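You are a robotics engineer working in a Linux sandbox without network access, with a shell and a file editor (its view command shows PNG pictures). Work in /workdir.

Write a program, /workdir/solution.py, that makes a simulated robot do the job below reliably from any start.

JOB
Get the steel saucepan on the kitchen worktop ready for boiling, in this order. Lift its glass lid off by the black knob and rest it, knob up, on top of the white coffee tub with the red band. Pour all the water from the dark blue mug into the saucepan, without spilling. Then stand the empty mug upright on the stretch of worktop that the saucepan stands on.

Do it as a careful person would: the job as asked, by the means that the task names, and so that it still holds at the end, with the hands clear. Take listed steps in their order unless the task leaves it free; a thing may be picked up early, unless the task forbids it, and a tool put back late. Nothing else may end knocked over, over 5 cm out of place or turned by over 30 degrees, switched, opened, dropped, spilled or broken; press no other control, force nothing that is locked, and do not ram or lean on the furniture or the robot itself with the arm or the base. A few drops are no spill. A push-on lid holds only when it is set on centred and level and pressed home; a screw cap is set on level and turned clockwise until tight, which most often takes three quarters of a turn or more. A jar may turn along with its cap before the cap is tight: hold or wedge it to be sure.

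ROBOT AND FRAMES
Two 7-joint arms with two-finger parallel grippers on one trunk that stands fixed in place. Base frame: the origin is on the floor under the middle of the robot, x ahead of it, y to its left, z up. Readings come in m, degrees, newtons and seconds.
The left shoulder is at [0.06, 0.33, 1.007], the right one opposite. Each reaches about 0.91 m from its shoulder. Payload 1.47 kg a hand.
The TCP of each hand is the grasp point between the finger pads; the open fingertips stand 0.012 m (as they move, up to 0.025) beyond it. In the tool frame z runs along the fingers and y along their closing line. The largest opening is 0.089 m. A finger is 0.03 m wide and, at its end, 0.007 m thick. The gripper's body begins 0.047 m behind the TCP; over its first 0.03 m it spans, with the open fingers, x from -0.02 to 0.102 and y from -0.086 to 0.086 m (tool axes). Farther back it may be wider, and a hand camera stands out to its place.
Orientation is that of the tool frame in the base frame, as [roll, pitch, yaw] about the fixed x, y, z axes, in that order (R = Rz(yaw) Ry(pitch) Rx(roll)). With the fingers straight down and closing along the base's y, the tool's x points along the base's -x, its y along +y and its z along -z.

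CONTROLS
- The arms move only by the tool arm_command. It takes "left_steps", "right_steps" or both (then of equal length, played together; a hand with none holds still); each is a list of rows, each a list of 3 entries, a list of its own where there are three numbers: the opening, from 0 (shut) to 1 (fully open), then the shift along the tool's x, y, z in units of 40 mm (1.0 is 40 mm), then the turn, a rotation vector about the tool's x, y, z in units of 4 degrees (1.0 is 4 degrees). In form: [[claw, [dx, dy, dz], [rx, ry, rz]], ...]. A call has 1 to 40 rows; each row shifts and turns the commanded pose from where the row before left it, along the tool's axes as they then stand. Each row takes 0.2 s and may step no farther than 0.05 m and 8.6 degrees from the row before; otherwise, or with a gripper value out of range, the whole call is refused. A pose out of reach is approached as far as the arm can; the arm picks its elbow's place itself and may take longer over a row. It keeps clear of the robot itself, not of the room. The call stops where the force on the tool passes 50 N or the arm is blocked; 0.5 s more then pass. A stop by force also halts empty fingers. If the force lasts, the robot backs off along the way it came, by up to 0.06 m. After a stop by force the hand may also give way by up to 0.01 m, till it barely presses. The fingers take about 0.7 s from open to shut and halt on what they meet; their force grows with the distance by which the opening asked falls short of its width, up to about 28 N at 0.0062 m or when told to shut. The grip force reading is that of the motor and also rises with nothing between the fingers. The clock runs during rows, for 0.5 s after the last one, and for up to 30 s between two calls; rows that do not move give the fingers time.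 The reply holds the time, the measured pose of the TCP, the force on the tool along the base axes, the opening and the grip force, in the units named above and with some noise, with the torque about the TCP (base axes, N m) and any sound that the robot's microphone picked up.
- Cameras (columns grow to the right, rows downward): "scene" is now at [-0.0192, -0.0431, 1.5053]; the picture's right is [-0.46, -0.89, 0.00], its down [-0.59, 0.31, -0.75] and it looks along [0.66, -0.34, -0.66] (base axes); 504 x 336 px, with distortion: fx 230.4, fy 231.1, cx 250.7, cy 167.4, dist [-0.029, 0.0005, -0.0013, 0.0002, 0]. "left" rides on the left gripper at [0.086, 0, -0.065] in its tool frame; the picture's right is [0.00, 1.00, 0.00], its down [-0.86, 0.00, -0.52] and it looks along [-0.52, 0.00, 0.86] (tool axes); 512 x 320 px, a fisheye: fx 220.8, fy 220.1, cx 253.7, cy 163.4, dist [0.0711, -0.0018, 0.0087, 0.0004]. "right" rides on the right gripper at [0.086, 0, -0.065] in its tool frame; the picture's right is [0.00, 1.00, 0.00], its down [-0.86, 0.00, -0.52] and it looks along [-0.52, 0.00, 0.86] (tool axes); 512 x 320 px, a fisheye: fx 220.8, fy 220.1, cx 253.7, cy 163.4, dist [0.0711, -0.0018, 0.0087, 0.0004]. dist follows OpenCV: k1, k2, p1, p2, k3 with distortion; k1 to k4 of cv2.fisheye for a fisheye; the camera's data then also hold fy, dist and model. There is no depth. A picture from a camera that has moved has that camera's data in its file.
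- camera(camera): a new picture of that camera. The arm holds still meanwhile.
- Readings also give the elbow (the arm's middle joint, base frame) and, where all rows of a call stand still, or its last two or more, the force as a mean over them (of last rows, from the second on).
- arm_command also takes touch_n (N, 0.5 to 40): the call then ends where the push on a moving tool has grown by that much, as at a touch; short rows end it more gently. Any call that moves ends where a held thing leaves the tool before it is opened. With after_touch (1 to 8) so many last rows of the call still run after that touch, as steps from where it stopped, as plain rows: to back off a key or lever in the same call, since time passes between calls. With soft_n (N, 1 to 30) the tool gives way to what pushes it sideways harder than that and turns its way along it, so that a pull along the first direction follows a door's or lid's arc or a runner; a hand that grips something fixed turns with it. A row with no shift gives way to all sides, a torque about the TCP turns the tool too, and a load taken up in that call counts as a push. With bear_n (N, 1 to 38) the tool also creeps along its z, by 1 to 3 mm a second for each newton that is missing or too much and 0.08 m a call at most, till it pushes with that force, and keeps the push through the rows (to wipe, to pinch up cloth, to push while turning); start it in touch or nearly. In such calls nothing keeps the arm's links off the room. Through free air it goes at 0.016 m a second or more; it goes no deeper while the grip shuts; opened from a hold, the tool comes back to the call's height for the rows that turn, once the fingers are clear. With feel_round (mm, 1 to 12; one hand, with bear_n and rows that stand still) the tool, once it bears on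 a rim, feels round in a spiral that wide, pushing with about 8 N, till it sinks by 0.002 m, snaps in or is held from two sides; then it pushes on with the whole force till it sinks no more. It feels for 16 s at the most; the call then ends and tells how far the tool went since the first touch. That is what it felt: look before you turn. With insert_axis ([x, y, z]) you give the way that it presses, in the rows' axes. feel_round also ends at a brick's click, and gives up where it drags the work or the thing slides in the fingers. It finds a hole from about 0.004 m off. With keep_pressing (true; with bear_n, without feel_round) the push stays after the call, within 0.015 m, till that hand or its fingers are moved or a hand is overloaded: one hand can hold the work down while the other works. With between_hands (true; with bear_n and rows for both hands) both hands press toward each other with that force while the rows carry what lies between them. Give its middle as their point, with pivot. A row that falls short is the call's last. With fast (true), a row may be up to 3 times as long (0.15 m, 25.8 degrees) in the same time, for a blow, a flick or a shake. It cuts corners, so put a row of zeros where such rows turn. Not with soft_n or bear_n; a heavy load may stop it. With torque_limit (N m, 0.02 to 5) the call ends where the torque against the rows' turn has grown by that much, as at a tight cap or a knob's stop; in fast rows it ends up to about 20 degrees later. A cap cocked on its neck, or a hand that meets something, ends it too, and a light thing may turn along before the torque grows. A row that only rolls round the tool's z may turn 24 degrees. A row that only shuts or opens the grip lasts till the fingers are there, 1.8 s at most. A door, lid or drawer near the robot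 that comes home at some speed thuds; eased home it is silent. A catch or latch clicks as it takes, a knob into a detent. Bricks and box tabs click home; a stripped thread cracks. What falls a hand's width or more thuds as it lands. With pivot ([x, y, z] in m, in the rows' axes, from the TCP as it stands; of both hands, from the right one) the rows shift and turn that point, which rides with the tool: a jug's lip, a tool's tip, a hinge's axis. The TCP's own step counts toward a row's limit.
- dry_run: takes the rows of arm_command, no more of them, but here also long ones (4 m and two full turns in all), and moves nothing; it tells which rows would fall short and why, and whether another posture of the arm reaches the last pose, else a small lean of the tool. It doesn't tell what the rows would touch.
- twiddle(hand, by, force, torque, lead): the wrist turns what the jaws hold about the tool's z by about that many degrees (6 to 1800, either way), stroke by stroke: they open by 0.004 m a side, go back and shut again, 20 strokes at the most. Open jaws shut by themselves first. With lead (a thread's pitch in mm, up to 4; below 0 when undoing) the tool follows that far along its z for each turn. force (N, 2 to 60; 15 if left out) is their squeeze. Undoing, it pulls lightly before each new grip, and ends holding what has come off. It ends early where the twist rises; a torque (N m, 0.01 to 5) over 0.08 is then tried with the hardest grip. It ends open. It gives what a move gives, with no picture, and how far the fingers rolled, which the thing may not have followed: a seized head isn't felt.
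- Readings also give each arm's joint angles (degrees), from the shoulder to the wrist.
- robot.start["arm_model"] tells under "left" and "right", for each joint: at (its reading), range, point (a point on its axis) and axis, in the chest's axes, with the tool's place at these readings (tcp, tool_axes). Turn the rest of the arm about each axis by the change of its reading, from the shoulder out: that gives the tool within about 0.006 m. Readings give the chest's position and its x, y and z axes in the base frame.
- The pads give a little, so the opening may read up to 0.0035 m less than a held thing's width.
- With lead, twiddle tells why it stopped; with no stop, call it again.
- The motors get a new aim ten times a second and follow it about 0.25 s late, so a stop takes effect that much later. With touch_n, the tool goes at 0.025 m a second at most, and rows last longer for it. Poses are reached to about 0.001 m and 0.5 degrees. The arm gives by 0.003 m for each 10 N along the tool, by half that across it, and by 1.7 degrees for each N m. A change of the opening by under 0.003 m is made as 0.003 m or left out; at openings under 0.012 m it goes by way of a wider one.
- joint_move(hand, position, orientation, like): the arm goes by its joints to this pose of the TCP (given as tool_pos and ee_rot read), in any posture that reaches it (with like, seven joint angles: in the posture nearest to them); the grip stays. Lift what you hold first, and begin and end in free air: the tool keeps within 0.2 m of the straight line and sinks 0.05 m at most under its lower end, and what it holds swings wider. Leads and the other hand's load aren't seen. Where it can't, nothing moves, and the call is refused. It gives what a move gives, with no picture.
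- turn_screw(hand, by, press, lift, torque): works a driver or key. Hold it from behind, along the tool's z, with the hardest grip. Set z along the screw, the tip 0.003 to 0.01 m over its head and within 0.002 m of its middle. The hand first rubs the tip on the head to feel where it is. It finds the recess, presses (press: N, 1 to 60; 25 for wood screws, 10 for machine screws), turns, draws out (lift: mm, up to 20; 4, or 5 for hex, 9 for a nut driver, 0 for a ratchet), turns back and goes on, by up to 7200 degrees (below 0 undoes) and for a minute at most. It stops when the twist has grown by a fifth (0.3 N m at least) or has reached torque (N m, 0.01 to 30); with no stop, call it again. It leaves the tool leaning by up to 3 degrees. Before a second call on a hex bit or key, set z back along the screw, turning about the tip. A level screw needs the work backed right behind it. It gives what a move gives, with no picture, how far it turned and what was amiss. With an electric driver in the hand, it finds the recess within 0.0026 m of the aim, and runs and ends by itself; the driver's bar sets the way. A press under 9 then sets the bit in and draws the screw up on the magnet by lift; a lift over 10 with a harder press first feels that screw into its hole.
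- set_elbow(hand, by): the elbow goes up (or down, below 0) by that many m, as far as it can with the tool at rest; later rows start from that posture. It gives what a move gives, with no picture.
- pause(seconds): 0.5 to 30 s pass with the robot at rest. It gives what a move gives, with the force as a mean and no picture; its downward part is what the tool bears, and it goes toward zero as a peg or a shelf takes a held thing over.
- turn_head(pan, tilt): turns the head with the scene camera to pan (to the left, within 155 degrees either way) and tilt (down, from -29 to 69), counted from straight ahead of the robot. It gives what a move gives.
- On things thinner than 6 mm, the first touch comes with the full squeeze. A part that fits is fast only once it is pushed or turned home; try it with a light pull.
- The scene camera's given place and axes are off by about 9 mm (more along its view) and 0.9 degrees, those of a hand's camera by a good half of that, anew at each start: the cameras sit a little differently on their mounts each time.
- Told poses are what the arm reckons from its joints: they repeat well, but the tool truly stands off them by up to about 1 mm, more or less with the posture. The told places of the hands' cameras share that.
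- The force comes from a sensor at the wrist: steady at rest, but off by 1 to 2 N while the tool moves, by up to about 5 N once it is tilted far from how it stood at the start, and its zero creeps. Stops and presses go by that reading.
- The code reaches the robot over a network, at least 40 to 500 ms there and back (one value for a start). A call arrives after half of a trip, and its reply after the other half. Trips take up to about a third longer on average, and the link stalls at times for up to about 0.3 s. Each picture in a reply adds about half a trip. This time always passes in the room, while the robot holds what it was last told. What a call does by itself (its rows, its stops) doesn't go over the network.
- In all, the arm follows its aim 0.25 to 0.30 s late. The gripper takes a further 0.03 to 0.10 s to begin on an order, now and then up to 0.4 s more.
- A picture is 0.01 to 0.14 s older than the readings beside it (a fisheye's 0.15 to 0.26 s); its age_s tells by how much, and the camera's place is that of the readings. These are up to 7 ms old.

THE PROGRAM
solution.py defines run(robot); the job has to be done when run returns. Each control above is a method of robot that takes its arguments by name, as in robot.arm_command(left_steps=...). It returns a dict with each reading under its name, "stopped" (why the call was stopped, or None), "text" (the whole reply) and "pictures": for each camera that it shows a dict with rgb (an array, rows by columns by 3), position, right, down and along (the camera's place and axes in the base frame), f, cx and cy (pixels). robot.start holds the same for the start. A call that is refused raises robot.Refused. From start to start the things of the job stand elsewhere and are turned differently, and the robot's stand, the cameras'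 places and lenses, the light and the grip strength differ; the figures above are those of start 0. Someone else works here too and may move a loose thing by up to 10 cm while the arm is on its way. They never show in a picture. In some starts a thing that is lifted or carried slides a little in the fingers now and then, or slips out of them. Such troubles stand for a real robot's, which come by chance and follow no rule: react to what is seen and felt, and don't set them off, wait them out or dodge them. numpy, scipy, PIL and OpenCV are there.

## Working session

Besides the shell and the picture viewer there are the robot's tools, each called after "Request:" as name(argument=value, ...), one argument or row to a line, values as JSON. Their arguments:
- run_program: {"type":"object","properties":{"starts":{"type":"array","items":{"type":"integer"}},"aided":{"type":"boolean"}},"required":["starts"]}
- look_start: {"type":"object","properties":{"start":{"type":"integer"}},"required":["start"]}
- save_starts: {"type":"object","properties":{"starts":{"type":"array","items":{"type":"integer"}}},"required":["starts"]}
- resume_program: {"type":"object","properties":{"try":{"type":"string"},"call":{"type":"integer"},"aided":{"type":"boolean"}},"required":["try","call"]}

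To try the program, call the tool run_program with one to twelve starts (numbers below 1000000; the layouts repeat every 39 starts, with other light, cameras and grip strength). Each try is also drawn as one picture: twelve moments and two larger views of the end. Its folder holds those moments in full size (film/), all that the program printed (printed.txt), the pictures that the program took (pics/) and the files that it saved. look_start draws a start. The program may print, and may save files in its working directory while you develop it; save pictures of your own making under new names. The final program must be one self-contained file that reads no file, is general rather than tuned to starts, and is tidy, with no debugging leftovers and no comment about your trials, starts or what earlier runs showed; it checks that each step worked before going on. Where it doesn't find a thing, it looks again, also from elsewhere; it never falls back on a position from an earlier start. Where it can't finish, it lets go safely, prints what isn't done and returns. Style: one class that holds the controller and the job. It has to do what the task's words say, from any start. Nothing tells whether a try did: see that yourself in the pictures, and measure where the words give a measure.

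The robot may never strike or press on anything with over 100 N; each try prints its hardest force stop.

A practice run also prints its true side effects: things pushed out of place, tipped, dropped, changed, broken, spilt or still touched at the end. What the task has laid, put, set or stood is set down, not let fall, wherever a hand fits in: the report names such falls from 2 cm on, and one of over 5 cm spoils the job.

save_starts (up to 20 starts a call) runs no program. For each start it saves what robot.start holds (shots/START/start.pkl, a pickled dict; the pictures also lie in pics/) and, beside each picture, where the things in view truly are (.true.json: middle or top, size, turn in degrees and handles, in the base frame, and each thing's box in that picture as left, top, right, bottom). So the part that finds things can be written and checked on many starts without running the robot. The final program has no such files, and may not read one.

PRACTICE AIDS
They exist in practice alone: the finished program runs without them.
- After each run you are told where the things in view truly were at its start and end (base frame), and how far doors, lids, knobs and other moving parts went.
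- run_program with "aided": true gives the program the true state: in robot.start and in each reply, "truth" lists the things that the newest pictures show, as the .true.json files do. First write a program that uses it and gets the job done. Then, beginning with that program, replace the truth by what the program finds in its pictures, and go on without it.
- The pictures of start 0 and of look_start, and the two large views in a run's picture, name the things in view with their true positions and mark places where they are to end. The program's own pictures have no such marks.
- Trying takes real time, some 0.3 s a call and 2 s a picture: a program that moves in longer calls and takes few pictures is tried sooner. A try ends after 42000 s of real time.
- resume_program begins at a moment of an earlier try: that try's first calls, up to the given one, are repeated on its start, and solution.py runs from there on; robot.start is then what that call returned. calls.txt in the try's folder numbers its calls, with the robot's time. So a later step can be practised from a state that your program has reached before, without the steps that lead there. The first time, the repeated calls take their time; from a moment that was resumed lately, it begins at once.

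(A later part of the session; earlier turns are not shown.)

```bash
cd /workdir; ls; ls runs | tail -5; wc -l src/*; cat src/a_head.py src/b_vision.py
```

```text
__pycache__
dev
pics
runs
shots
solution.py
src
start0
011_start3
011_start31
011_start36
011_start6
012_start16
  149 src/a_head.py
  175 src/b_vision.py
  159 src/c_find.py
  179 src/d_plan.py
  463 src/e_job.py
 1125 total
"""Gets the saucepan ready for boiling: lid onto the tub, water into the pan, mug back down.

The right arm does the work and looks through its own camera. All things are round, so each is
found by matching circles of its size to the pictures, and is looked at again before it is touched.
Lengths are in m and angles in degrees. A pose is a pair of a position and a rotation matrix.
"""
import itertools

import cv2
import numpy as np
from scipy.ndimage import map_coordinates, maximum_filter, minimum_filter
from scipy.optimize import least_squares
from scipy.spatial import KDTree
from scipy.spatial.transform import Rotation

# Sizes of the things.
WORKTOP_Z = 0.91
PAN_RIM_Z, PAN_R, PAN_INNER_R = WORKTOP_Z + 0.083, 0.0755, 0.068
TUB_TOP_Z, TUB_R, TUB_FOOT_R = WORKTOP_Z + 0.191, 0.078, 0.066
BAND_LOW_Z, BAND_HIGH_Z, BAND_R = WORKTOP_Z + 0.133, WORKTOP_Z + 0.178, 0.073
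KNOB_R, LID_R, LID_GLASS_R = 0.0175, 0.0765, 0.0673
KNOB_OVER_RING, KNOB_OVER_FOOT = 0.0335, 0.0445
MUG_HEIGHT, MUG_R, MUG_INNER_R, MUG_FOOT_R, MUG_HANDLE_REACH = 0.098, 0.040, 0.0371, 0.035, 0.079
MUG_RIM_Z = WORKTOP_Z + MUG_HEIGHT

# Each thing as upright cones round its point (the middle of its top or knob): z from, z to, radius from, radius to.
SHAPES = {"pan": [(WORKTOP_Z - PAN_RIM_Z, 0, PAN_R - 0.004, PAN_R)],
          "tub": [(WORKTOP_Z - TUB_TOP_Z, 0, TUB_FOOT_R, TUB_R - 0.002), (-0.01, 0, TUB_R, TUB_R)],
          "lid": [(-KNOB_OVER_FOOT, -0.02, LID_R, LID_R), (-0.02, 0.006, KNOB_R, KNOB_R)],
          "mug": [(-MUG_HEIGHT, 0, MUG_FOOT_R, MUG_R)]}

# The right arm: its shoulder, the way from the TCP back and aside to the wrist, and the arm's stretched length.
SHOULDER = np.array([0.06, -0.33, 1.007])
WRIST_BACK, WRIST_ASIDE, ARM_LENGTH = 0.247, 0.076, 0.649
FULL_OPENING = 0.0888
UP = np.array([0.0, 0.0, 1.0])
AZIMUTHS = np.arange(-180, 180, 2.0)


# ---------------------------------------------------------------- geometry

def unit(vectors):
    return vectors / (np.linalg.norm(vectors, axis=-1, keepdims=True) + 1e-12)


def heading(azimuth):
    """The level unit vector, or vectors, at this azimuth."""
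    angle = np.radians(azimuth)
    return np.stack([np.cos(angle), np.sin(angle), 0 * angle], axis=-1)


def azimuth_of(vector):
    return np.degrees(np.arctan2(vector[1], vector[0]))


def wrap(angle):
    return (angle + 180) % 360 - 180


def spin(axis, angle):
    return Rotation.from_rotvec(unit(axis) * np.radians(angle)).as_matrix()


def tipping(old, new):
    """The shortest rotation that takes one direction to another."""
    return spin(np.cross(old, new), angle_between(old, new))


def angle_between(a, b):
    return np.degrees(np.arccos(np.clip(unit(a) @ unit(b), -1, 1)))


def aim(azimuth, pitch):
    """Tool axes with the fingers toward azimuth, pitched down, and the camera on top."""
    side = heading(azimuth - 90)
    along = spin(side, -pitch) @ heading(azimuth)
    return np.column_stack([np.cross(side, along), side, along])


def at_height(point, z):
    return np.array([point[0], point[1], z])


def level_distance(a, b):
    return np.hypot(a[..., 0] - b[..., 0], a[..., 1] - b[..., 1])


def spokes(count):
    return heading(np.arange(count) * 360 / count)


def grid(middle, reach, step, heights):
    """Points within reach of middle along x and y, as an array of x by y by height by 3."""
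    offsets = np.arange(-reach, reach + step / 2, step)
    return np.stack(np.meshgrid(middle[0] + offsets, middle[1] + offsets, heights, indexing="ij"), axis=-1)


def shifted(pose, shift):
    return pose[0] + shift, pose[1]


def turned(pose, rotation, pivot):
    return pivot + rotation @ (pose[0] - pivot), rotation @ pose[1]


def placed(points, pose):
    """Points given in the axes of pose, in the base frame."""
    return pose[0] + points @ pose[1].T


def between(start, goal, step, turn, eased=False):
    """Poses on the straight way to goal, at most step and turn apart; eased ones start and end slowly."""
    swing = Rotation.from_matrix(start[1].T @ goal[1]).as_rotvec()
    length = max(np.linalg.norm(goal[0] - start[0]) / step, np.degrees(np.linalg.norm(swing)) / turn)
    parts = np.linspace(0, 1, int(length * (1.5 if eased else 1)) + 2)[1:]
    if eased:
        parts = parts ** 2 * (3 - 2 * parts)
    return [(start[0] + part * (goal[0] - start[0]), start[1] @ Rotation.from_rotvec(part * swing).as_matrix())
            for part in parts]


def box_skin(x, y, z, step):
    """Points on the faces of a box, given its span along each axis."""
    lines = [np.linspace(a, b, int(abs(b - a) / step) + 2) for a, b in (x, y, z)]
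    points = np.stack(np.meshgrid(*lines, indexing="ij"), axis=-1)
    on_skin = np.ones(points.shape[:3], bool)
    on_skin[1:-1, 1:-1, 1:-1] = False
    return points[on_skin]


def finger_boxes(opening):
    """Pads, finger roots and knuckles as boxes in tool axes. The tips advance as the hand shuts."""
    half = opening / 2
    lead = np.interp(opening, [0, 0.035, 0.08, FULL_OPENING], [0.013, 0.0115, 0.004, 0])
    return [box for s in (-1, 1) for box in (
        ((-0.015, 0.015), (s * half, s * (half + 0.0095)), (-0.026 + lead, 0.012 + lead)),
        ((-0.016, 0.016), (s * half, s * (half + 0.020)), (-0.040, -0.020 + lead)),
        ((-0.018, 0.018), (s * half, s * (half + 0.042)), (-0.080, -0.036 + lead)))]


def hand_points(opening, step=0.012):
    """The skin of the gripper, its camera and the wrist, in tool axes."""
    boxes = finger_boxes(opening) + [((-0.022, 0.022), (-0.05, 0.05), (-0.070, -0.047)),
                                     ((-0.038, 0.038), (-0.05, 0.05), (-0.150, -0.070)),
                                     ((-0.042, 0.042), (-0.042, 0.042), (-0.290, -0.150)),
                                     ((0.068, 0.104), (-0.02, 0.02), (-0.090, -0.052))]
    return np.vstack([box_skin(*box, step) for box in boxes])


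# ---------------------------------------------------------------- pictures

def camera_of(picture, mount):
    """A picture's camera, corrected by mount: a shift and a rotation vector in its own axes."""
    axes = np.array([picture["right"], picture["down"], picture["along"]])
    return {"at": np.array(picture["position"]) + mount[:3] @ axes,
            "axes": Rotation.from_rotvec(mount[3:]).as_matrix().T @ axes,
            "focal": np.array([picture["f"], picture["fy"]]),
            "middle": np.array([picture["cx"], picture["cy"]]),
            "lens": np.r_[picture["dist"][3::-1], 1.0]}


def project(camera, points):
    """The pixels at which the fisheye shows these points."""
    local = (points - camera["at"]) @ camera["axes"].T
    off_axis = np.hypot(local[..., 0], local[..., 1]) + 1e-12
    angle = np.arctan2(off_axis, local[..., 2])
    scale = angle * np.polyval(camera["lens"], angle ** 2) / off_axis
    return camera["middle"] + camera["focal"] * local[..., :2] * scale[..., None]


def pixel_values(image, pixels):
    return map_coordinates(image, [pixels[..., 1], pixels[..., 0]], order=1, cval=np.nan)


def seen(view, channel, points):
    """What a channel of the view shows at these points; NaN where they are out of sight."""
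    return pixel_values(view[channel], project(view, points))


def make_view(picture, mount, tool, opening):
    """The camera with its picture as channels, in which plain grey worktop is about zero."""
    view = camera_of(picture, mount)
    rgb = cv2.GaussianBlur(picture["rgb"].astype(np.float32), (0, 0), 0.6) + 6
    rows, columns = np.indices(rgb.shape[:2])
    hidden = (np.hypot(columns - view["middle"][0], rows - view["middle"][1]) > 252).astype(np.uint8)
    for box in finger_boxes(opening):
        corners = tool[0] + np.array(list(itertools.product(*box))) @ tool[1].T
        cv2.fillConvexPoly(hidden, cv2.convexHull(project(view, corners).astype(np.int32)), 1)
    hidden = cv2.dilate(hidden, np.ones((5, 5), np.uint8)) > 0
    greyish = ~hidden & (rgb.min(axis=2) > 0.7 * rgb.max(axis=2)) & (rgb.min(axis=2) > 40)
    rgb /= np.median(rgb[greyish], axis=0) if greyish.any() else rgb.mean()
    rgb[hidden] = np.nan
    red, green, blue = np.log(rgb).transpose(2, 0, 1)
    view.update(grey=rgb.mean(axis=2), light=np.log(rgb.mean(axis=2)), white=rgb.min(axis=2),
                red=red - np.maximum(green, blue), blue=blue - red,
                colour=np.log(rgb.max(axis=2) / rgb.min(axis=2)))
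    return view


def edge_normals(camera, points, tangents, outward):
    """The pixels of outline points and the outline's outward normals there."""
    pixels = project(camera, points)
    normals = unit(project(camera, points + 1e-4 * tangents) - pixels)[:, ::-1] * [1, -1]
    away = project(camera, points + 1e-4 * outward) - pixels
    return pixels, normals * np.sign(np.sum(normals * away, axis=1))[:, None]


def nearest_edges(image, pixels, normals, reach, rise):
    """The steepest step along each normal, and its height. rise: +1 brighter outside, -1 darker, 0 either."""
    offsets = np.arange(-reach - 0.75, reach + 0.8, 0.25)
    profile = pixel_values(image, pixels[:, None] + normals[:, None] * offsets[:, None])
    steps = profile[:, 6:] - profile[:, :-6]
    rise = np.reshape(rise, (-1, 1))
    steps = np.nan_to_num(np.where(rise == 0, abs(steps), rise * steps))
    best = np.argmax(steps * (1 - 0.5 * (offsets[3:-3] / reach) ** 2), axis=1)
    heights = np.where(np.isnan(profile).any(axis=1), np.nan, steps[np.arange(len(best)), best])
    return pixels + normals * offsets[best + 3, None], heights


def finger_outline():
    """Points on the edges of the open fingers that the camera sees, with tangents and outward directions."""
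    points, tangents, outward = [], [], []
    for s in (-1, 1):
        y = s * FULL_OPENING / 2
        for a, b, count, out in (
                ((0.0141, y + s * 0.003, 0.0118), (0.0141, y + s * 0.0065, 0.0118), 4, (0, 0, 1)),
                ((0.011, y, 0.0107), (-0.011, y, 0.0107), 10, (0, -s, 0)),
                ((-0.0141, y, 0.007), (-0.0141, y, -0.016), 10, (0, -s, 0)),
                ((0.0141, y + s * 0.0085, 0.008), (0.0141, y + s * 0.0085, 0.0), 5, (0, s, 0)),
                ((0.0141, y + s * 0.0095, -0.007), (0.0141, y + s * 0.0095, -0.017), 5, (0, s, 0))):
            points += list(np.linspace(a, b, count))
            tangents += [np.subtract(b, a)] * count
            outward += [out] * count
    return np.array(points), unit(np.array(tangents)), np.array(outward, float)


def find_mount(pictures, tool):
    """How the camera really sits, from the open fingers in the mean of pictures; the last was taken at tool."""
    image = np.mean([picture["rgb"].mean(axis=2) for picture in pictures], axis=0)
    image = np.log(cv2.GaussianBlur(image, (0, 0), 0.6) + 60)
    points, tangents, outward = (part @ tool[1].T for part in finger_outline())
    points += tool[0]
    told = camera_of(pictures[-1], np.zeros(6))
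    normals = edge_normals(told, points, tangents, outward)[1]
    shifts = grid((0, 0), 0.018, 0.0012, np.arange(-0.024, 0.025, 0.003)).reshape(-1, 3)
    pixels = project(told, points - (shifts @ told["axes"])[:, None])
    contrast = pixel_values(image, pixels + 3 * normals) - pixel_values(image, pixels - 3 * normals)
    mount = np.r_[shifts[np.argmax(np.nansum(contrast, axis=1))], 0, 0, 0]
    for reach in (5, 3, 2):
        pixels, normals = edge_normals(camera_of(pictures[-1], mount), points, tangents, outward)
        edges, heights = nearest_edges(image, pixels, normals, reach, 1)
        sharp = heights > 0.02

        def misses(x):
            return np.sum((project(camera_of(pictures[-1], x), points) - edges) * normals, axis=1)[sharp]

        mount = least_squares(lambda x: np.r_[misses(x), x[:3] / 0.02, x[3:] / 0.014], mount,
                              loss="soft_l1", x_scale=0.001).x
    return mount if np.sum(abs(misses(mount)) < 1) > 0.75 * len(points) else None


def fit_circles(views, channel, circles, guess, reaches, doubt=0.05):
    """Moves a model's parameters until its circles lie on edges in the views.

    circles(parameters) lists (middle, axis, radius, rise, arc); arc is +1 for the side near the camera,
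    -1 for the far side, 0 for all of it. doubt is how far each parameter may stray from the guess.
    Returns the parameters and the share of the visible outline that has an edge on it.
    """
    def outline(x):
        parts = []
        for middle, axis, radius, rise, arc in circles(x):
            out = spokes(60) @ tipping(UP, axis).T
            parts.append((middle + radius * out, np.cross(unit(axis), out), out, np.full(60, rise), np.full(60, arc)))
        return [np.concatenate(part) for part in zip(*parts)]

    x = guess = np.array(guess, float)
    for reach in reaches:
        points, tangents, outward, rise, arc = outline(x)
        matches, visible = [], 0
        for view in views:
            pixels, normals = edge_normals(view, points, tangents, outward)
            edges, heights = nearest_edges(view[channel], pixels, normals, reach, rise)
            usable = ~np.isnan(heights) & (arc * np.sum(outward * unit(view["at"] - points), axis=1) >= 0)
            visible += usable.sum()
            matches.append((view, edges, normals, usable & (heights > 0.05)))

        def misses(y):
            moved = outline(y)[0]
            return np.concatenate([np.sum((project(view, moved) - edges) * normals, axis=1)[found]
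                                   for view, edges, normals, found in matches])

        x = least_squares(lambda y: np.r_[misses(y) * 4 / reach, (y - guess) / doubt], x,
                          loss="cauchy", x_scale=0.01).x
    return x, np.sum(abs(misses(x)) < 1.2) / max(visible, 25)


def peaks(places, scores, count, floor):
    """The places of the highest local maxima of scores, best first."""
    top = (scores == maximum_filter(scores, 7)) & (scores > floor)
    return places[top][np.argsort(-scores[top])[:count]]


def evidence(values, limit):
    """The mean of values along the last axis, each capped at limit, with unseen ones as zero."""
    return np.nan_to_num(np.clip(values, -limit, limit)).mean(axis=-1) / limit


def ring_step(view, channel, places, inner, outer, count=20):
    """How much brighter the channel is on an inner than on an outer circle round each place."""
    return (seen(view, channel, places[..., None, :] + inner * spokes(count))
            - seen(view, channel, places[..., None, :] + outer * spokes(count)))


def facing(view, places, radius, z, spread=50):
    """Points at height z on the side of upright cylinders that faces the camera."""
    toward = np.degrees(np.arctan2(view["at"][1] - places[..., 1], view["at"][0] - places[..., 0]))
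    return places[..., None, :] * [1, 1, 0] + z * UP + radius * heading(toward[..., None] + np.linspace(-spread, spread, 5))


def middle_value(values):
    values = values[~np.isnan(values)]
    return np.median(values) if len(values) else np.nan
```

```bash
cd /workdir; cat src/c_find.py src/d_plan.py
```

```text
# ---------------------------------------------------------------- finding the things

def axis_of(parameters):
    return unit(np.array([parameters[3], parameters[4], 1.0]))


def lid_circles(x):
    knob, axis = x[:3], axis_of(x)
    ring = knob - KNOB_OVER_RING * axis
    return [(knob + 0.004 * axis, axis, KNOB_R - 0.001, 1, -1), (knob - 0.004 * axis, axis, KNOB_R - 0.001, 1, 1),
            (ring, axis, LID_GLASS_R, 1, 0), (ring - 0.002 * axis, axis, LID_R, 0, 0)]


def fit_lid(views, knob, slack):
    """The knob's middle and the lid's axis, given about where the knob is; None if no lid is there."""
    knob = fit_circles(views, "grey", lambda x: lid_circles(np.r_[x, 0, 0])[:2], knob, (6, 3, 2), slack)[0]
    leans = grid((0, 0), 0.75, 0.03, [1.0])[:, :, 0]
    axes = unit(leans)[..., None, :]
    out = unit(spokes(40) - axes * np.sum(spokes(40) * axes, axis=-1, keepdims=True))
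    scores = 0
    for view in views:
        glass, steel, rim, beyond = (seen(view, "light", knob - KNOB_OVER_RING * axes + radius * out)
                                     for radius in (LID_GLASS_R - 0.002, LID_GLASS_R + 0.002, LID_R - 0.003, LID_R + 0.002))
        scores = scores + evidence(steel - glass, 0.3) + evidence(abs(rim - beyond), 0.3)
    fits = [fit_circles(views, "grey", lid_circles, np.r_[knob, lean[:2]], (3, 2, 2), np.r_[slack, 0.05, 0.05])
            for lean in [UP, *peaks(leans, scores, 2, 0)]]
    x, share = max(fits, key=lambda fit: fit[1])
    if DEBUG: print("  lid", x, [round(f[1], 2) for f in fits])
    return (x[:3], axis_of(x)) if share > 0.6 else None


def find_lid(views, near, reach, heights):
    """Looks for a dark knob at one of these heights with the lid's steel ring round it."""
    places = grid(near, reach, 0.004, heights)
    shades = np.array([seen(view, "light", places) for view in views])
    dark = np.sum(shades < -0.45, axis=0) >= min(2, len(views))
    scores = np.zeros(dark.shape)
    for view in views:
        steps = -ring_step(view, "light", places[dark], 0.009, 0.025, 8)
        scores[dark] += (evidence(steps, 0.6) + evidence(np.sort(steps, axis=-1)[:, :2], 0.6)) / 2 / len(views)
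    slack = np.array([0.01, 0.01, 0.001 if len(heights) == 1 else 0.01])
    for knob in peaks(places, scores, 4, 0.3):
        if DEBUG: print("  knob", knob, scores[(places == knob).all(-1)])
        lid = fit_lid(views, knob, slack)
        if lid:
            return lid
    return None


def tub_circles(x):
    return [(at_height(x, TUB_TOP_Z), UP, TUB_R - 0.001, -1, -1), (at_height(x, BAND_HIGH_Z), UP, BAND_R + 0.0025, -1, 1),
            (at_height(x, BAND_LOW_Z), UP, BAND_R - 0.002, 1, 1)]


def find_tub(views, near, reach):
    """Looks for a red band with white below it; gives the middle of the tub's top."""
    places = grid(near, reach, 0.005, [TUB_TOP_Z])[:, :, 0]
    scores = 0
    for view in views:
        band = np.fmin(*(seen(view, "red", facing(view, places, BAND_R, BAND_LOW_Z + dz)) for dz in (0.008, 0.026)))
        wall = seen(view, "white", facing(view, places, BAND_R - 0.002, BAND_LOW_Z - 0.010))
        top = seen(view, "white", places[..., None, :] + 0.055 * spokes(8))
        scores = scores + evidence(np.minimum(band / 0.8, wall / 1.0), 1) * (2 + evidence(top - 0.8, 0.3)) / 3 / len(views)
    for place in peaks(places, scores, 3, 0.3):
        x, share = fit_circles(views, "white", tub_circles, place[:2], (8, 5, 3, 2))
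        if DEBUG: print("  tub", x, scores[(places == place).all(-1)], share)
        if share > 0.6:
            return at_height(x, TUB_TOP_Z)
    return None


def find_mug(views, near, reach):
    """Looks for an upright mug, white inside and dark blue outside; gives the middle of its rim."""
    places = grid(near, reach, 0.0025, [MUG_RIM_Z])[:, :, 0]
    scores = np.mean([evidence(ring_step(view, "light", places, MUG_INNER_R - 0.004, MUG_R - 0.001), 0.5)
                      for view in views], axis=0)
    for place in peaks(places, scores, 4, 0.3):
        x, share = fit_circles(views, "grey", lambda x: [(x, UP, MUG_INNER_R, -1, 0)], place, (4, 2, 2),
                               np.array([0.01, 0.01, 0.001]))
        light, blue = (middle_value(np.array([seen(view, channel, facing(view, x, MUG_R - 0.001, x[2] - 0.004))
                                              for view in views])) for channel in ("light", "blue"))
        if DEBUG: print("  mug", x, scores[(places == place).all(-1)], share, light, blue)
        if share > 0.6 and light < -0.3 and blue > 0:
            return x
    return None


def fit_held_mug(view, rim, axis, closing):
    """The rim's middle and the axis of the mug in the hand, where it may have slid or swung; None if unseen."""
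    frame = np.column_stack([unit(np.cross(closing, axis)), unit(np.cross(axis, np.cross(closing, axis))), axis])
    tries = np.array([(ahead, 0, slide, lean, 0) for ahead in np.arange(-0.02, 0.021, 0.002)
                      for slide in np.arange(-0.034, 0.017, 0.002) for lean in np.arange(-0.5, 0.51, 0.1)])
    axes = unit(tries[:, 3:] @ frame.T[:2] + axis)[:, None]
    out = spokes(24) @ frame.T
    out = unit(out - axes * np.sum(out * axes, axis=-1, keepdims=True))
    inside, on_rim = (seen(view, "light", rim + (tries[:, :3] @ frame.T)[:, None] + radius * out)
                      for radius in (MUG_INNER_R - 0.002, MUG_R - 0.001))
    x, share = fit_circles([view], "grey", lambda x: [(rim + frame @ x[:3], frame @ axis_of(x), MUG_INNER_R, -1, 0)],
                           tries[np.argmax(evidence(inside - on_rim, 0.8))], (6, 4, 2, 2))
    if DEBUG: print("  held mug", x, share)
    return (rim + frame @ x[:3], frame @ axis_of(x)) if share > 0.6 else None


def find_pan(views, near, reach):
    """Looks for the two edges of the open pan's steel rim; gives its middle."""
    places = grid(near, reach, 0.002, [PAN_RIM_Z])[:, :, 0]
    scores = np.mean([evidence(abs(ring_step(view, "light", places, radius - 0.002, radius + 0.002, 30)), 0.3)
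                      for view in views for radius in (PAN_INNER_R, PAN_R)], axis=0)
    fits = [fit_circles(views, "grey", lambda x: [(at_height(x, PAN_RIM_Z), UP, radius, 0, 0) for radius in (PAN_INNER_R, PAN_R)],
                        place[:2], (3, 2, 2)) for place in peaks(places, scores, 3, 0.2)]
    if DEBUG: print("  pan", [(x, round(share, 2)) for x, share in fits], [scores[(places == p).all(-1)] for p in peaks(places, scores, 3, 0.2)])
    x, share = max(fits, key=lambda fit: fit[1], default=(None, 0))
    return at_height(x, PAN_RIM_Z) if share > 0.6 else None


def find_handle(view, mug):
    """The azimuth at which a dark bar stands out from the mug, seen from above; None if there is none."""
    spans = np.linspace((0.047, 0.018), (0.072, 0.026), 8)
    out = heading(AZIMUTHS)[:, None]
    points = mug + spans[:, :1] * out - spans[:, 1:] * UP
    aside = 0.011 * unit(np.cross(points - view["at"], out))
    left, on, right = (seen(view, "light", points + s * aside) for s in (-1, 0, 1))
    scores = evidence(np.minimum(left, right) - on, 0.7)
    return AZIMUTHS[np.argmax(scores)] if scores.max() > 0.3 else None


def find_front_edge(view, mug, others):
    """The worktop's edge near the mug, seen from above, as a point on it and the inward direction."""
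    depths = np.arange(0.0, 0.25, 0.003)
    inward = heading(AZIMUTHS)[:, None, None]
    along = np.cross(inward, UP) * np.linspace(-0.14, 0.14, 36)[:, None]
    points = at_height(mug, WORKTOP_Z) - depths[:, None, None] * inward + along
    steps = seen(view, "red", points - 0.005 * inward) - seen(view, "red", points + 0.005 * inward)
    scores = evidence(steps, 0.15)
    for thing in others:
        scores[np.sum((thing - points[:, :, 0]) * inward[:, 0], axis=-1) < 0.03] = 0
    i, j = np.unravel_index(np.argmax(scores), scores.shape)
    if DEBUG: print("  edge", AZIMUTHS[i], depths[j], scores[i, j], np.sort(scores[abs(wrap(AZIMUTHS - AZIMUTHS[i])) > 15].ravel())[-1])
    return (points[i, j].mean(axis=0), inward[i, 0, 0]) if scores[i, j] > 0.2 else None


def find_clutter(sightings, near):
    """Points over the worktop that look strongly coloured in every view, as does the worktop under them.

    sightings pairs each view with where the mug then stood, since it hides what lies behind it.
    """
    places = grid(near, 0.27, 0.006, WORKTOP_Z + np.array([0.003, 0.03, 0.055, 0.08, 0.105]))
    colours = []
    for view, mug in sightings:
        outline = project(view, np.vstack([mug + 0.046 * spokes(16) - depth * UP for depth in (0, MUG_HEIGHT)]))
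        image = cv2.fillConvexPoly(view["colour"].copy(), cv2.convexHull(outline.astype(np.int32)), np.nan)
        colours.append(pixel_values(image, project(view, places)))
    colours = np.array(colours)
    filled = (np.sum(colours > 0.75, axis=0) >= 2) & ~np.any(colours <= 0.3, axis=0)
    filled = minimum_filter(filled, (2, 2, 1))
    return places[filled & maximum_filter(filled[:, :, :1], (5, 5, 1))]


DEBUG = True
# ---------------------------------------------------------------- planning

OPEN_HAND = hand_points(FULL_OPENING)
SIDE_AZIMUTHS = np.arange(-60, 11, 5.0)
TOP_AZIMUTHS = np.arange(-90, 76, 5.0)
SIDE_STANDOFF, TOP_STANDOFF, KNOB_STANDOFF = 0.08, 0.07, 0.06
MUG_LIFT = 0.115
POUR_TILT = 117


def handle_points(mug, handle):
    return mug + np.vstack([box_skin((MUG_R, MUG_HANDLE_REACH), (-0.006, 0.006), (-0.070, -0.012), 0.012)]) @ spin(UP, handle).T


def thing_points(name, point):
    return np.vstack([point + np.interp(z, cone[:2], cone[2:]) * spokes(32) + z * UP
                      for cone in SHAPES[name] for z in np.linspace(*cone[:2], int((cone[1] - cone[0]) / 0.012) + 2)])


def clearance(scene, points, but=()):
    """How near the points come to the things and the clutter of the scene, leaving out those named in but."""
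    least = 0.05
    for name in set(SHAPES) & set(scene) - set(but):
        out, z = level_distance(points, scene[name]), points[:, 2] - scene[name][2]
        for low, high, low_radius, high_radius in SHAPES[name]:
            gaps = np.maximum(out - np.interp(z, (low, high), (low_radius, high_radius)), np.maximum(z - high, low - z))
            least = min(least, gaps.min())
    if "clutter" in scene:
        least = min(least, scene["clutter"].query(points, distance_upper_bound=0.06)[0].min() - 0.008)
    return least


def in_reach(pose):
    wrist = pose[0] - WRIST_BACK * pose[1][:, 2] - SHOULDER
    along = wrist @ pose[1][:, 2]
    return np.hypot(along, np.sqrt(wrist @ wrist - along ** 2) - WRIST_ASIDE) < ARM_LENGTH - 0.012


def backed_off(pose, distance):
    """The pose drawn back along the fingers; a nearly level hand keeps its height."""
    along = pose[1][:, 2]
    return shifted(pose, -distance * (along if along[2] < -0.25 else unit(along * [1, 1, 0])))


def knob_grasp(knob, axis, azimuth, pitch):
    axes = tipping(UP, axis) @ aim(azimuth, pitch)
    return knob + axes @ (0.003, 0, -0.014), axes


def side_grasp(mug, azimuth):
    return mug - 0.048 * UP - 0.006 * heading(azimuth), aim(azimuth, 10)


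def top_grasp(mug, azimuth):
    return mug - 0.018 * UP, aim(azimuth, 50)


def hand_room(scene, grasp, standoff, lift, but):
    """The open hand's clearance as it comes to a grasp and rises from it; below zero if that is out of reach."""
    poses = [backed_off(grasp, standoff), backed_off(grasp, standoff / 2), grasp, shifted(grasp, lift * UP)]
    if not all(in_reach(pose) for pose in poses):
        return -1.0
    return clearance(scene, np.vstack([placed(OPEN_HAND, pose) for pose in poses]), but)


def side_rooms(scene, mug):
    return np.array([hand_room(scene, side_grasp(mug, azimuth), SIDE_STANDOFF, MUG_LIFT, ["mug"])
                     for azimuth in SIDE_AZIMUTHS])


def side_merits(scene, mug, handle, rooms, leeway):
    """How well the mug can be taken for pouring from each side azimuth: the handle has to point away."""
    off = wrap(handle - SIDE_AZIMUTHS)
    lifted = clearance(scene, np.vstack([handle_points(mug + z * UP, handle) for z in (0.05, MUG_LIFT)]), ["mug"])
    merits = 50 * np.minimum(rooms, 0.02) + 25 * min(lifted, 0.015) - 0.3 * (off / 50) ** 2 - abs(SIDE_AZIMUTHS + 10) / 200
    return np.where((rooms > 0.005) & (lifted > 0.002) & (abs(off) <= leeway), merits, -np.inf)


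def top_holds(handle):
    """From which top azimuths the fingers are clear of the handle."""
    return abs(wrap(2 * (handle - TOP_AZIMUTHS))) <= 90


def depth_inside(scene, points):
    """How far points are behind the worktop's front edge."""
    return (points - scene["edge"][0]) @ scene["edge"][1]


def turning_strokes(scene, mug, handle, spot):
    """The first of the fewest turning strokes at spot after which the mug can be taken from the side.

    Returns the merit of that plan, and the hand's azimuths at the stroke's start and end.
    """
    def hand_free(place):
        return np.array([hand_room(scene, top_grasp(place, azimuth), TOP_STANDOFF, 0.01, ["mug"]) > 0.006
                         for azimuth in TOP_AZIMUTHS])

    handles = handle + 5 * np.arange(72)
    way = np.linspace(mug, spot, 4)
    tight = min(0.005, clearance(scene, handle_points(mug, handle), ["mug"]) - 0.001)
    if clearance(scene, np.vstack([handle_points(place, handle) for place in way]), ["mug"]) < tight:
        return -np.inf, None
    handle_free = [clearance(scene, handle_points(spot, h), ["mug"]) > tight for h in handles]
    free = hand_free(spot)
    starts = np.all([hand_free(place) for place in way], axis=0) & top_holds(handle)
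    reached = {0: (0.0, None)}
    for _ in range(3):
        for state, (cost, first) in list(reached.items()):
            begins = np.flatnonzero(free & top_holds(handles[state]) if first else starts)
            for begin, sense in itertools.product(begins, (-1, 1)):
                end = begin
                while 0 <= end < len(free) and free[end] and handle_free[(state + end - begin) % 72]:
                    stroke, after = (TOP_AZIMUTHS[begin], TOP_AZIMUTHS[end]), (state + end - begin) % 72
                    effort = cost + 0.5 + abs(stroke[1] - stroke[0]) / 1000 + max(abs(a + 10) for a in stroke) / 200
                    if after not in reached or not reached[after][1] or effort < reached[after][0]:
                        reached[after] = effort, first or stroke
                    end += sense
    rooms = side_rooms(scene, spot)
    return max(((side_merits(scene, spot, handles[state], rooms, 40).max() - cost, first)
                for state, (cost, first) in reached.items() if first), default=(-np.inf, None))


def plan_turn(scene, mug, handle):
    """Where to turn the mug, at its place or a roomier one close by, and the stroke; None if there is no way."""
    spots = grid(mug, 0.09, 0.01, [mug[2]])[:, :, 0]
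    gaps = [level_distance(spots, scene["pan"]) - PAN_R, level_distance(spots, scene["tub"]) - TUB_R,
            scene["clutter"].query(spots - 0.02 * UP)[0]]
    room = np.where(depth_inside(scene, spots) > 0.04, np.min(gaps, axis=0), 0)
    choices = [mug] + [spots.reshape(-1, 3)[np.argmax(room - price * level_distance(spots, mug))] for price in (0.6, 0.3, 0)]
    best = -np.inf, None
    for spot in np.unique(np.round(choices, 5), axis=0):
        merit, stroke = turning_strokes(scene, mug, handle, spot)
        merit -= 4 * level_distance(spot, mug)
        if merit > best[0]:
            best = merit, (spot, stroke)
    return best[1]


def plan_stand(scene, near, handle_off):
    """A free place by the pan to stand the mug, well behind the edge, and the side azimuth to do it from."""
    spots = grid(near, 0.16, 0.01, [MUG_RIM_Z]).reshape(-1, 3)
    to_pan, to_tub = level_distance(spots, scene["pan"]), level_distance(spots, scene["tub"])
    merits = 12 * np.minimum(depth_inside(scene, spots), 0.075) - 4 * to_pan - level_distance(spots, near)
    fit = (depth_inside(scene, spots) > 0.045) & (to_pan > 0.16) & (to_tub > 0.135)
    best = -np.inf, None
    for i in [i for i in np.argsort(-merits) if fit[i]][:150]:
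        if merits[i] + 1 < best[0]:
            break
        for azimuth in SIDE_AZIMUTHS[::2]:
            mug = np.vstack([thing_points("mug", spots[i]), handle_points(spots[i], azimuth + handle_off)])
            room = clearance(scene, np.vstack([mug, mug + MUG_LIFT * UP]), ["mug"])
            if merits[i] + 50 * room > best[0]:
                room = min(room, 0.02, hand_room(scene, side_grasp(spots[i], azimuth), SIDE_STANDOFF, MUG_LIFT, ["mug"]))
                merit = merits[i] + 50 * room - abs(azimuth + 20) / 400
                if room > 0.006 and merit > best[0]:
                    best = merit, (spots[i], azimuth)
    return best[1]


def pouring_poses(pan, azimuth, hold, load):
    """Tool poses for each whole degree of tilt, with the lip near the pan's middle and as low as is safe.

    hold is the mug's rim and axis in tool axes, load the points of the hand and the mug in tool axes.
    The mug tips to the right about the hand's azimuth.
    """
    axes = aim(azimuth, 10)
    axes = tipping(axes @ hold[1], UP) @ axes
    right = heading(azimuth - 90)
    lip = hold[0] + MUG_R * axes.T @ right
    poses = []
    for tilt in range(POUR_TILT + 1):
        tipped = spin(heading(azimuth), tilt) @ axes
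        pose = pan - 0.015 * right - tipped @ lip, tipped
        points = placed(load, pose)
        over_opening = np.clip(PAN_INNER_R - 0.01 - level_distance(points, pan), 0, 0.02)
        poses.append(shifted(pose, np.max(PAN_RIM_Z + 0.012 - over_opening - points[:, 2]) * UP))
    return poses
```

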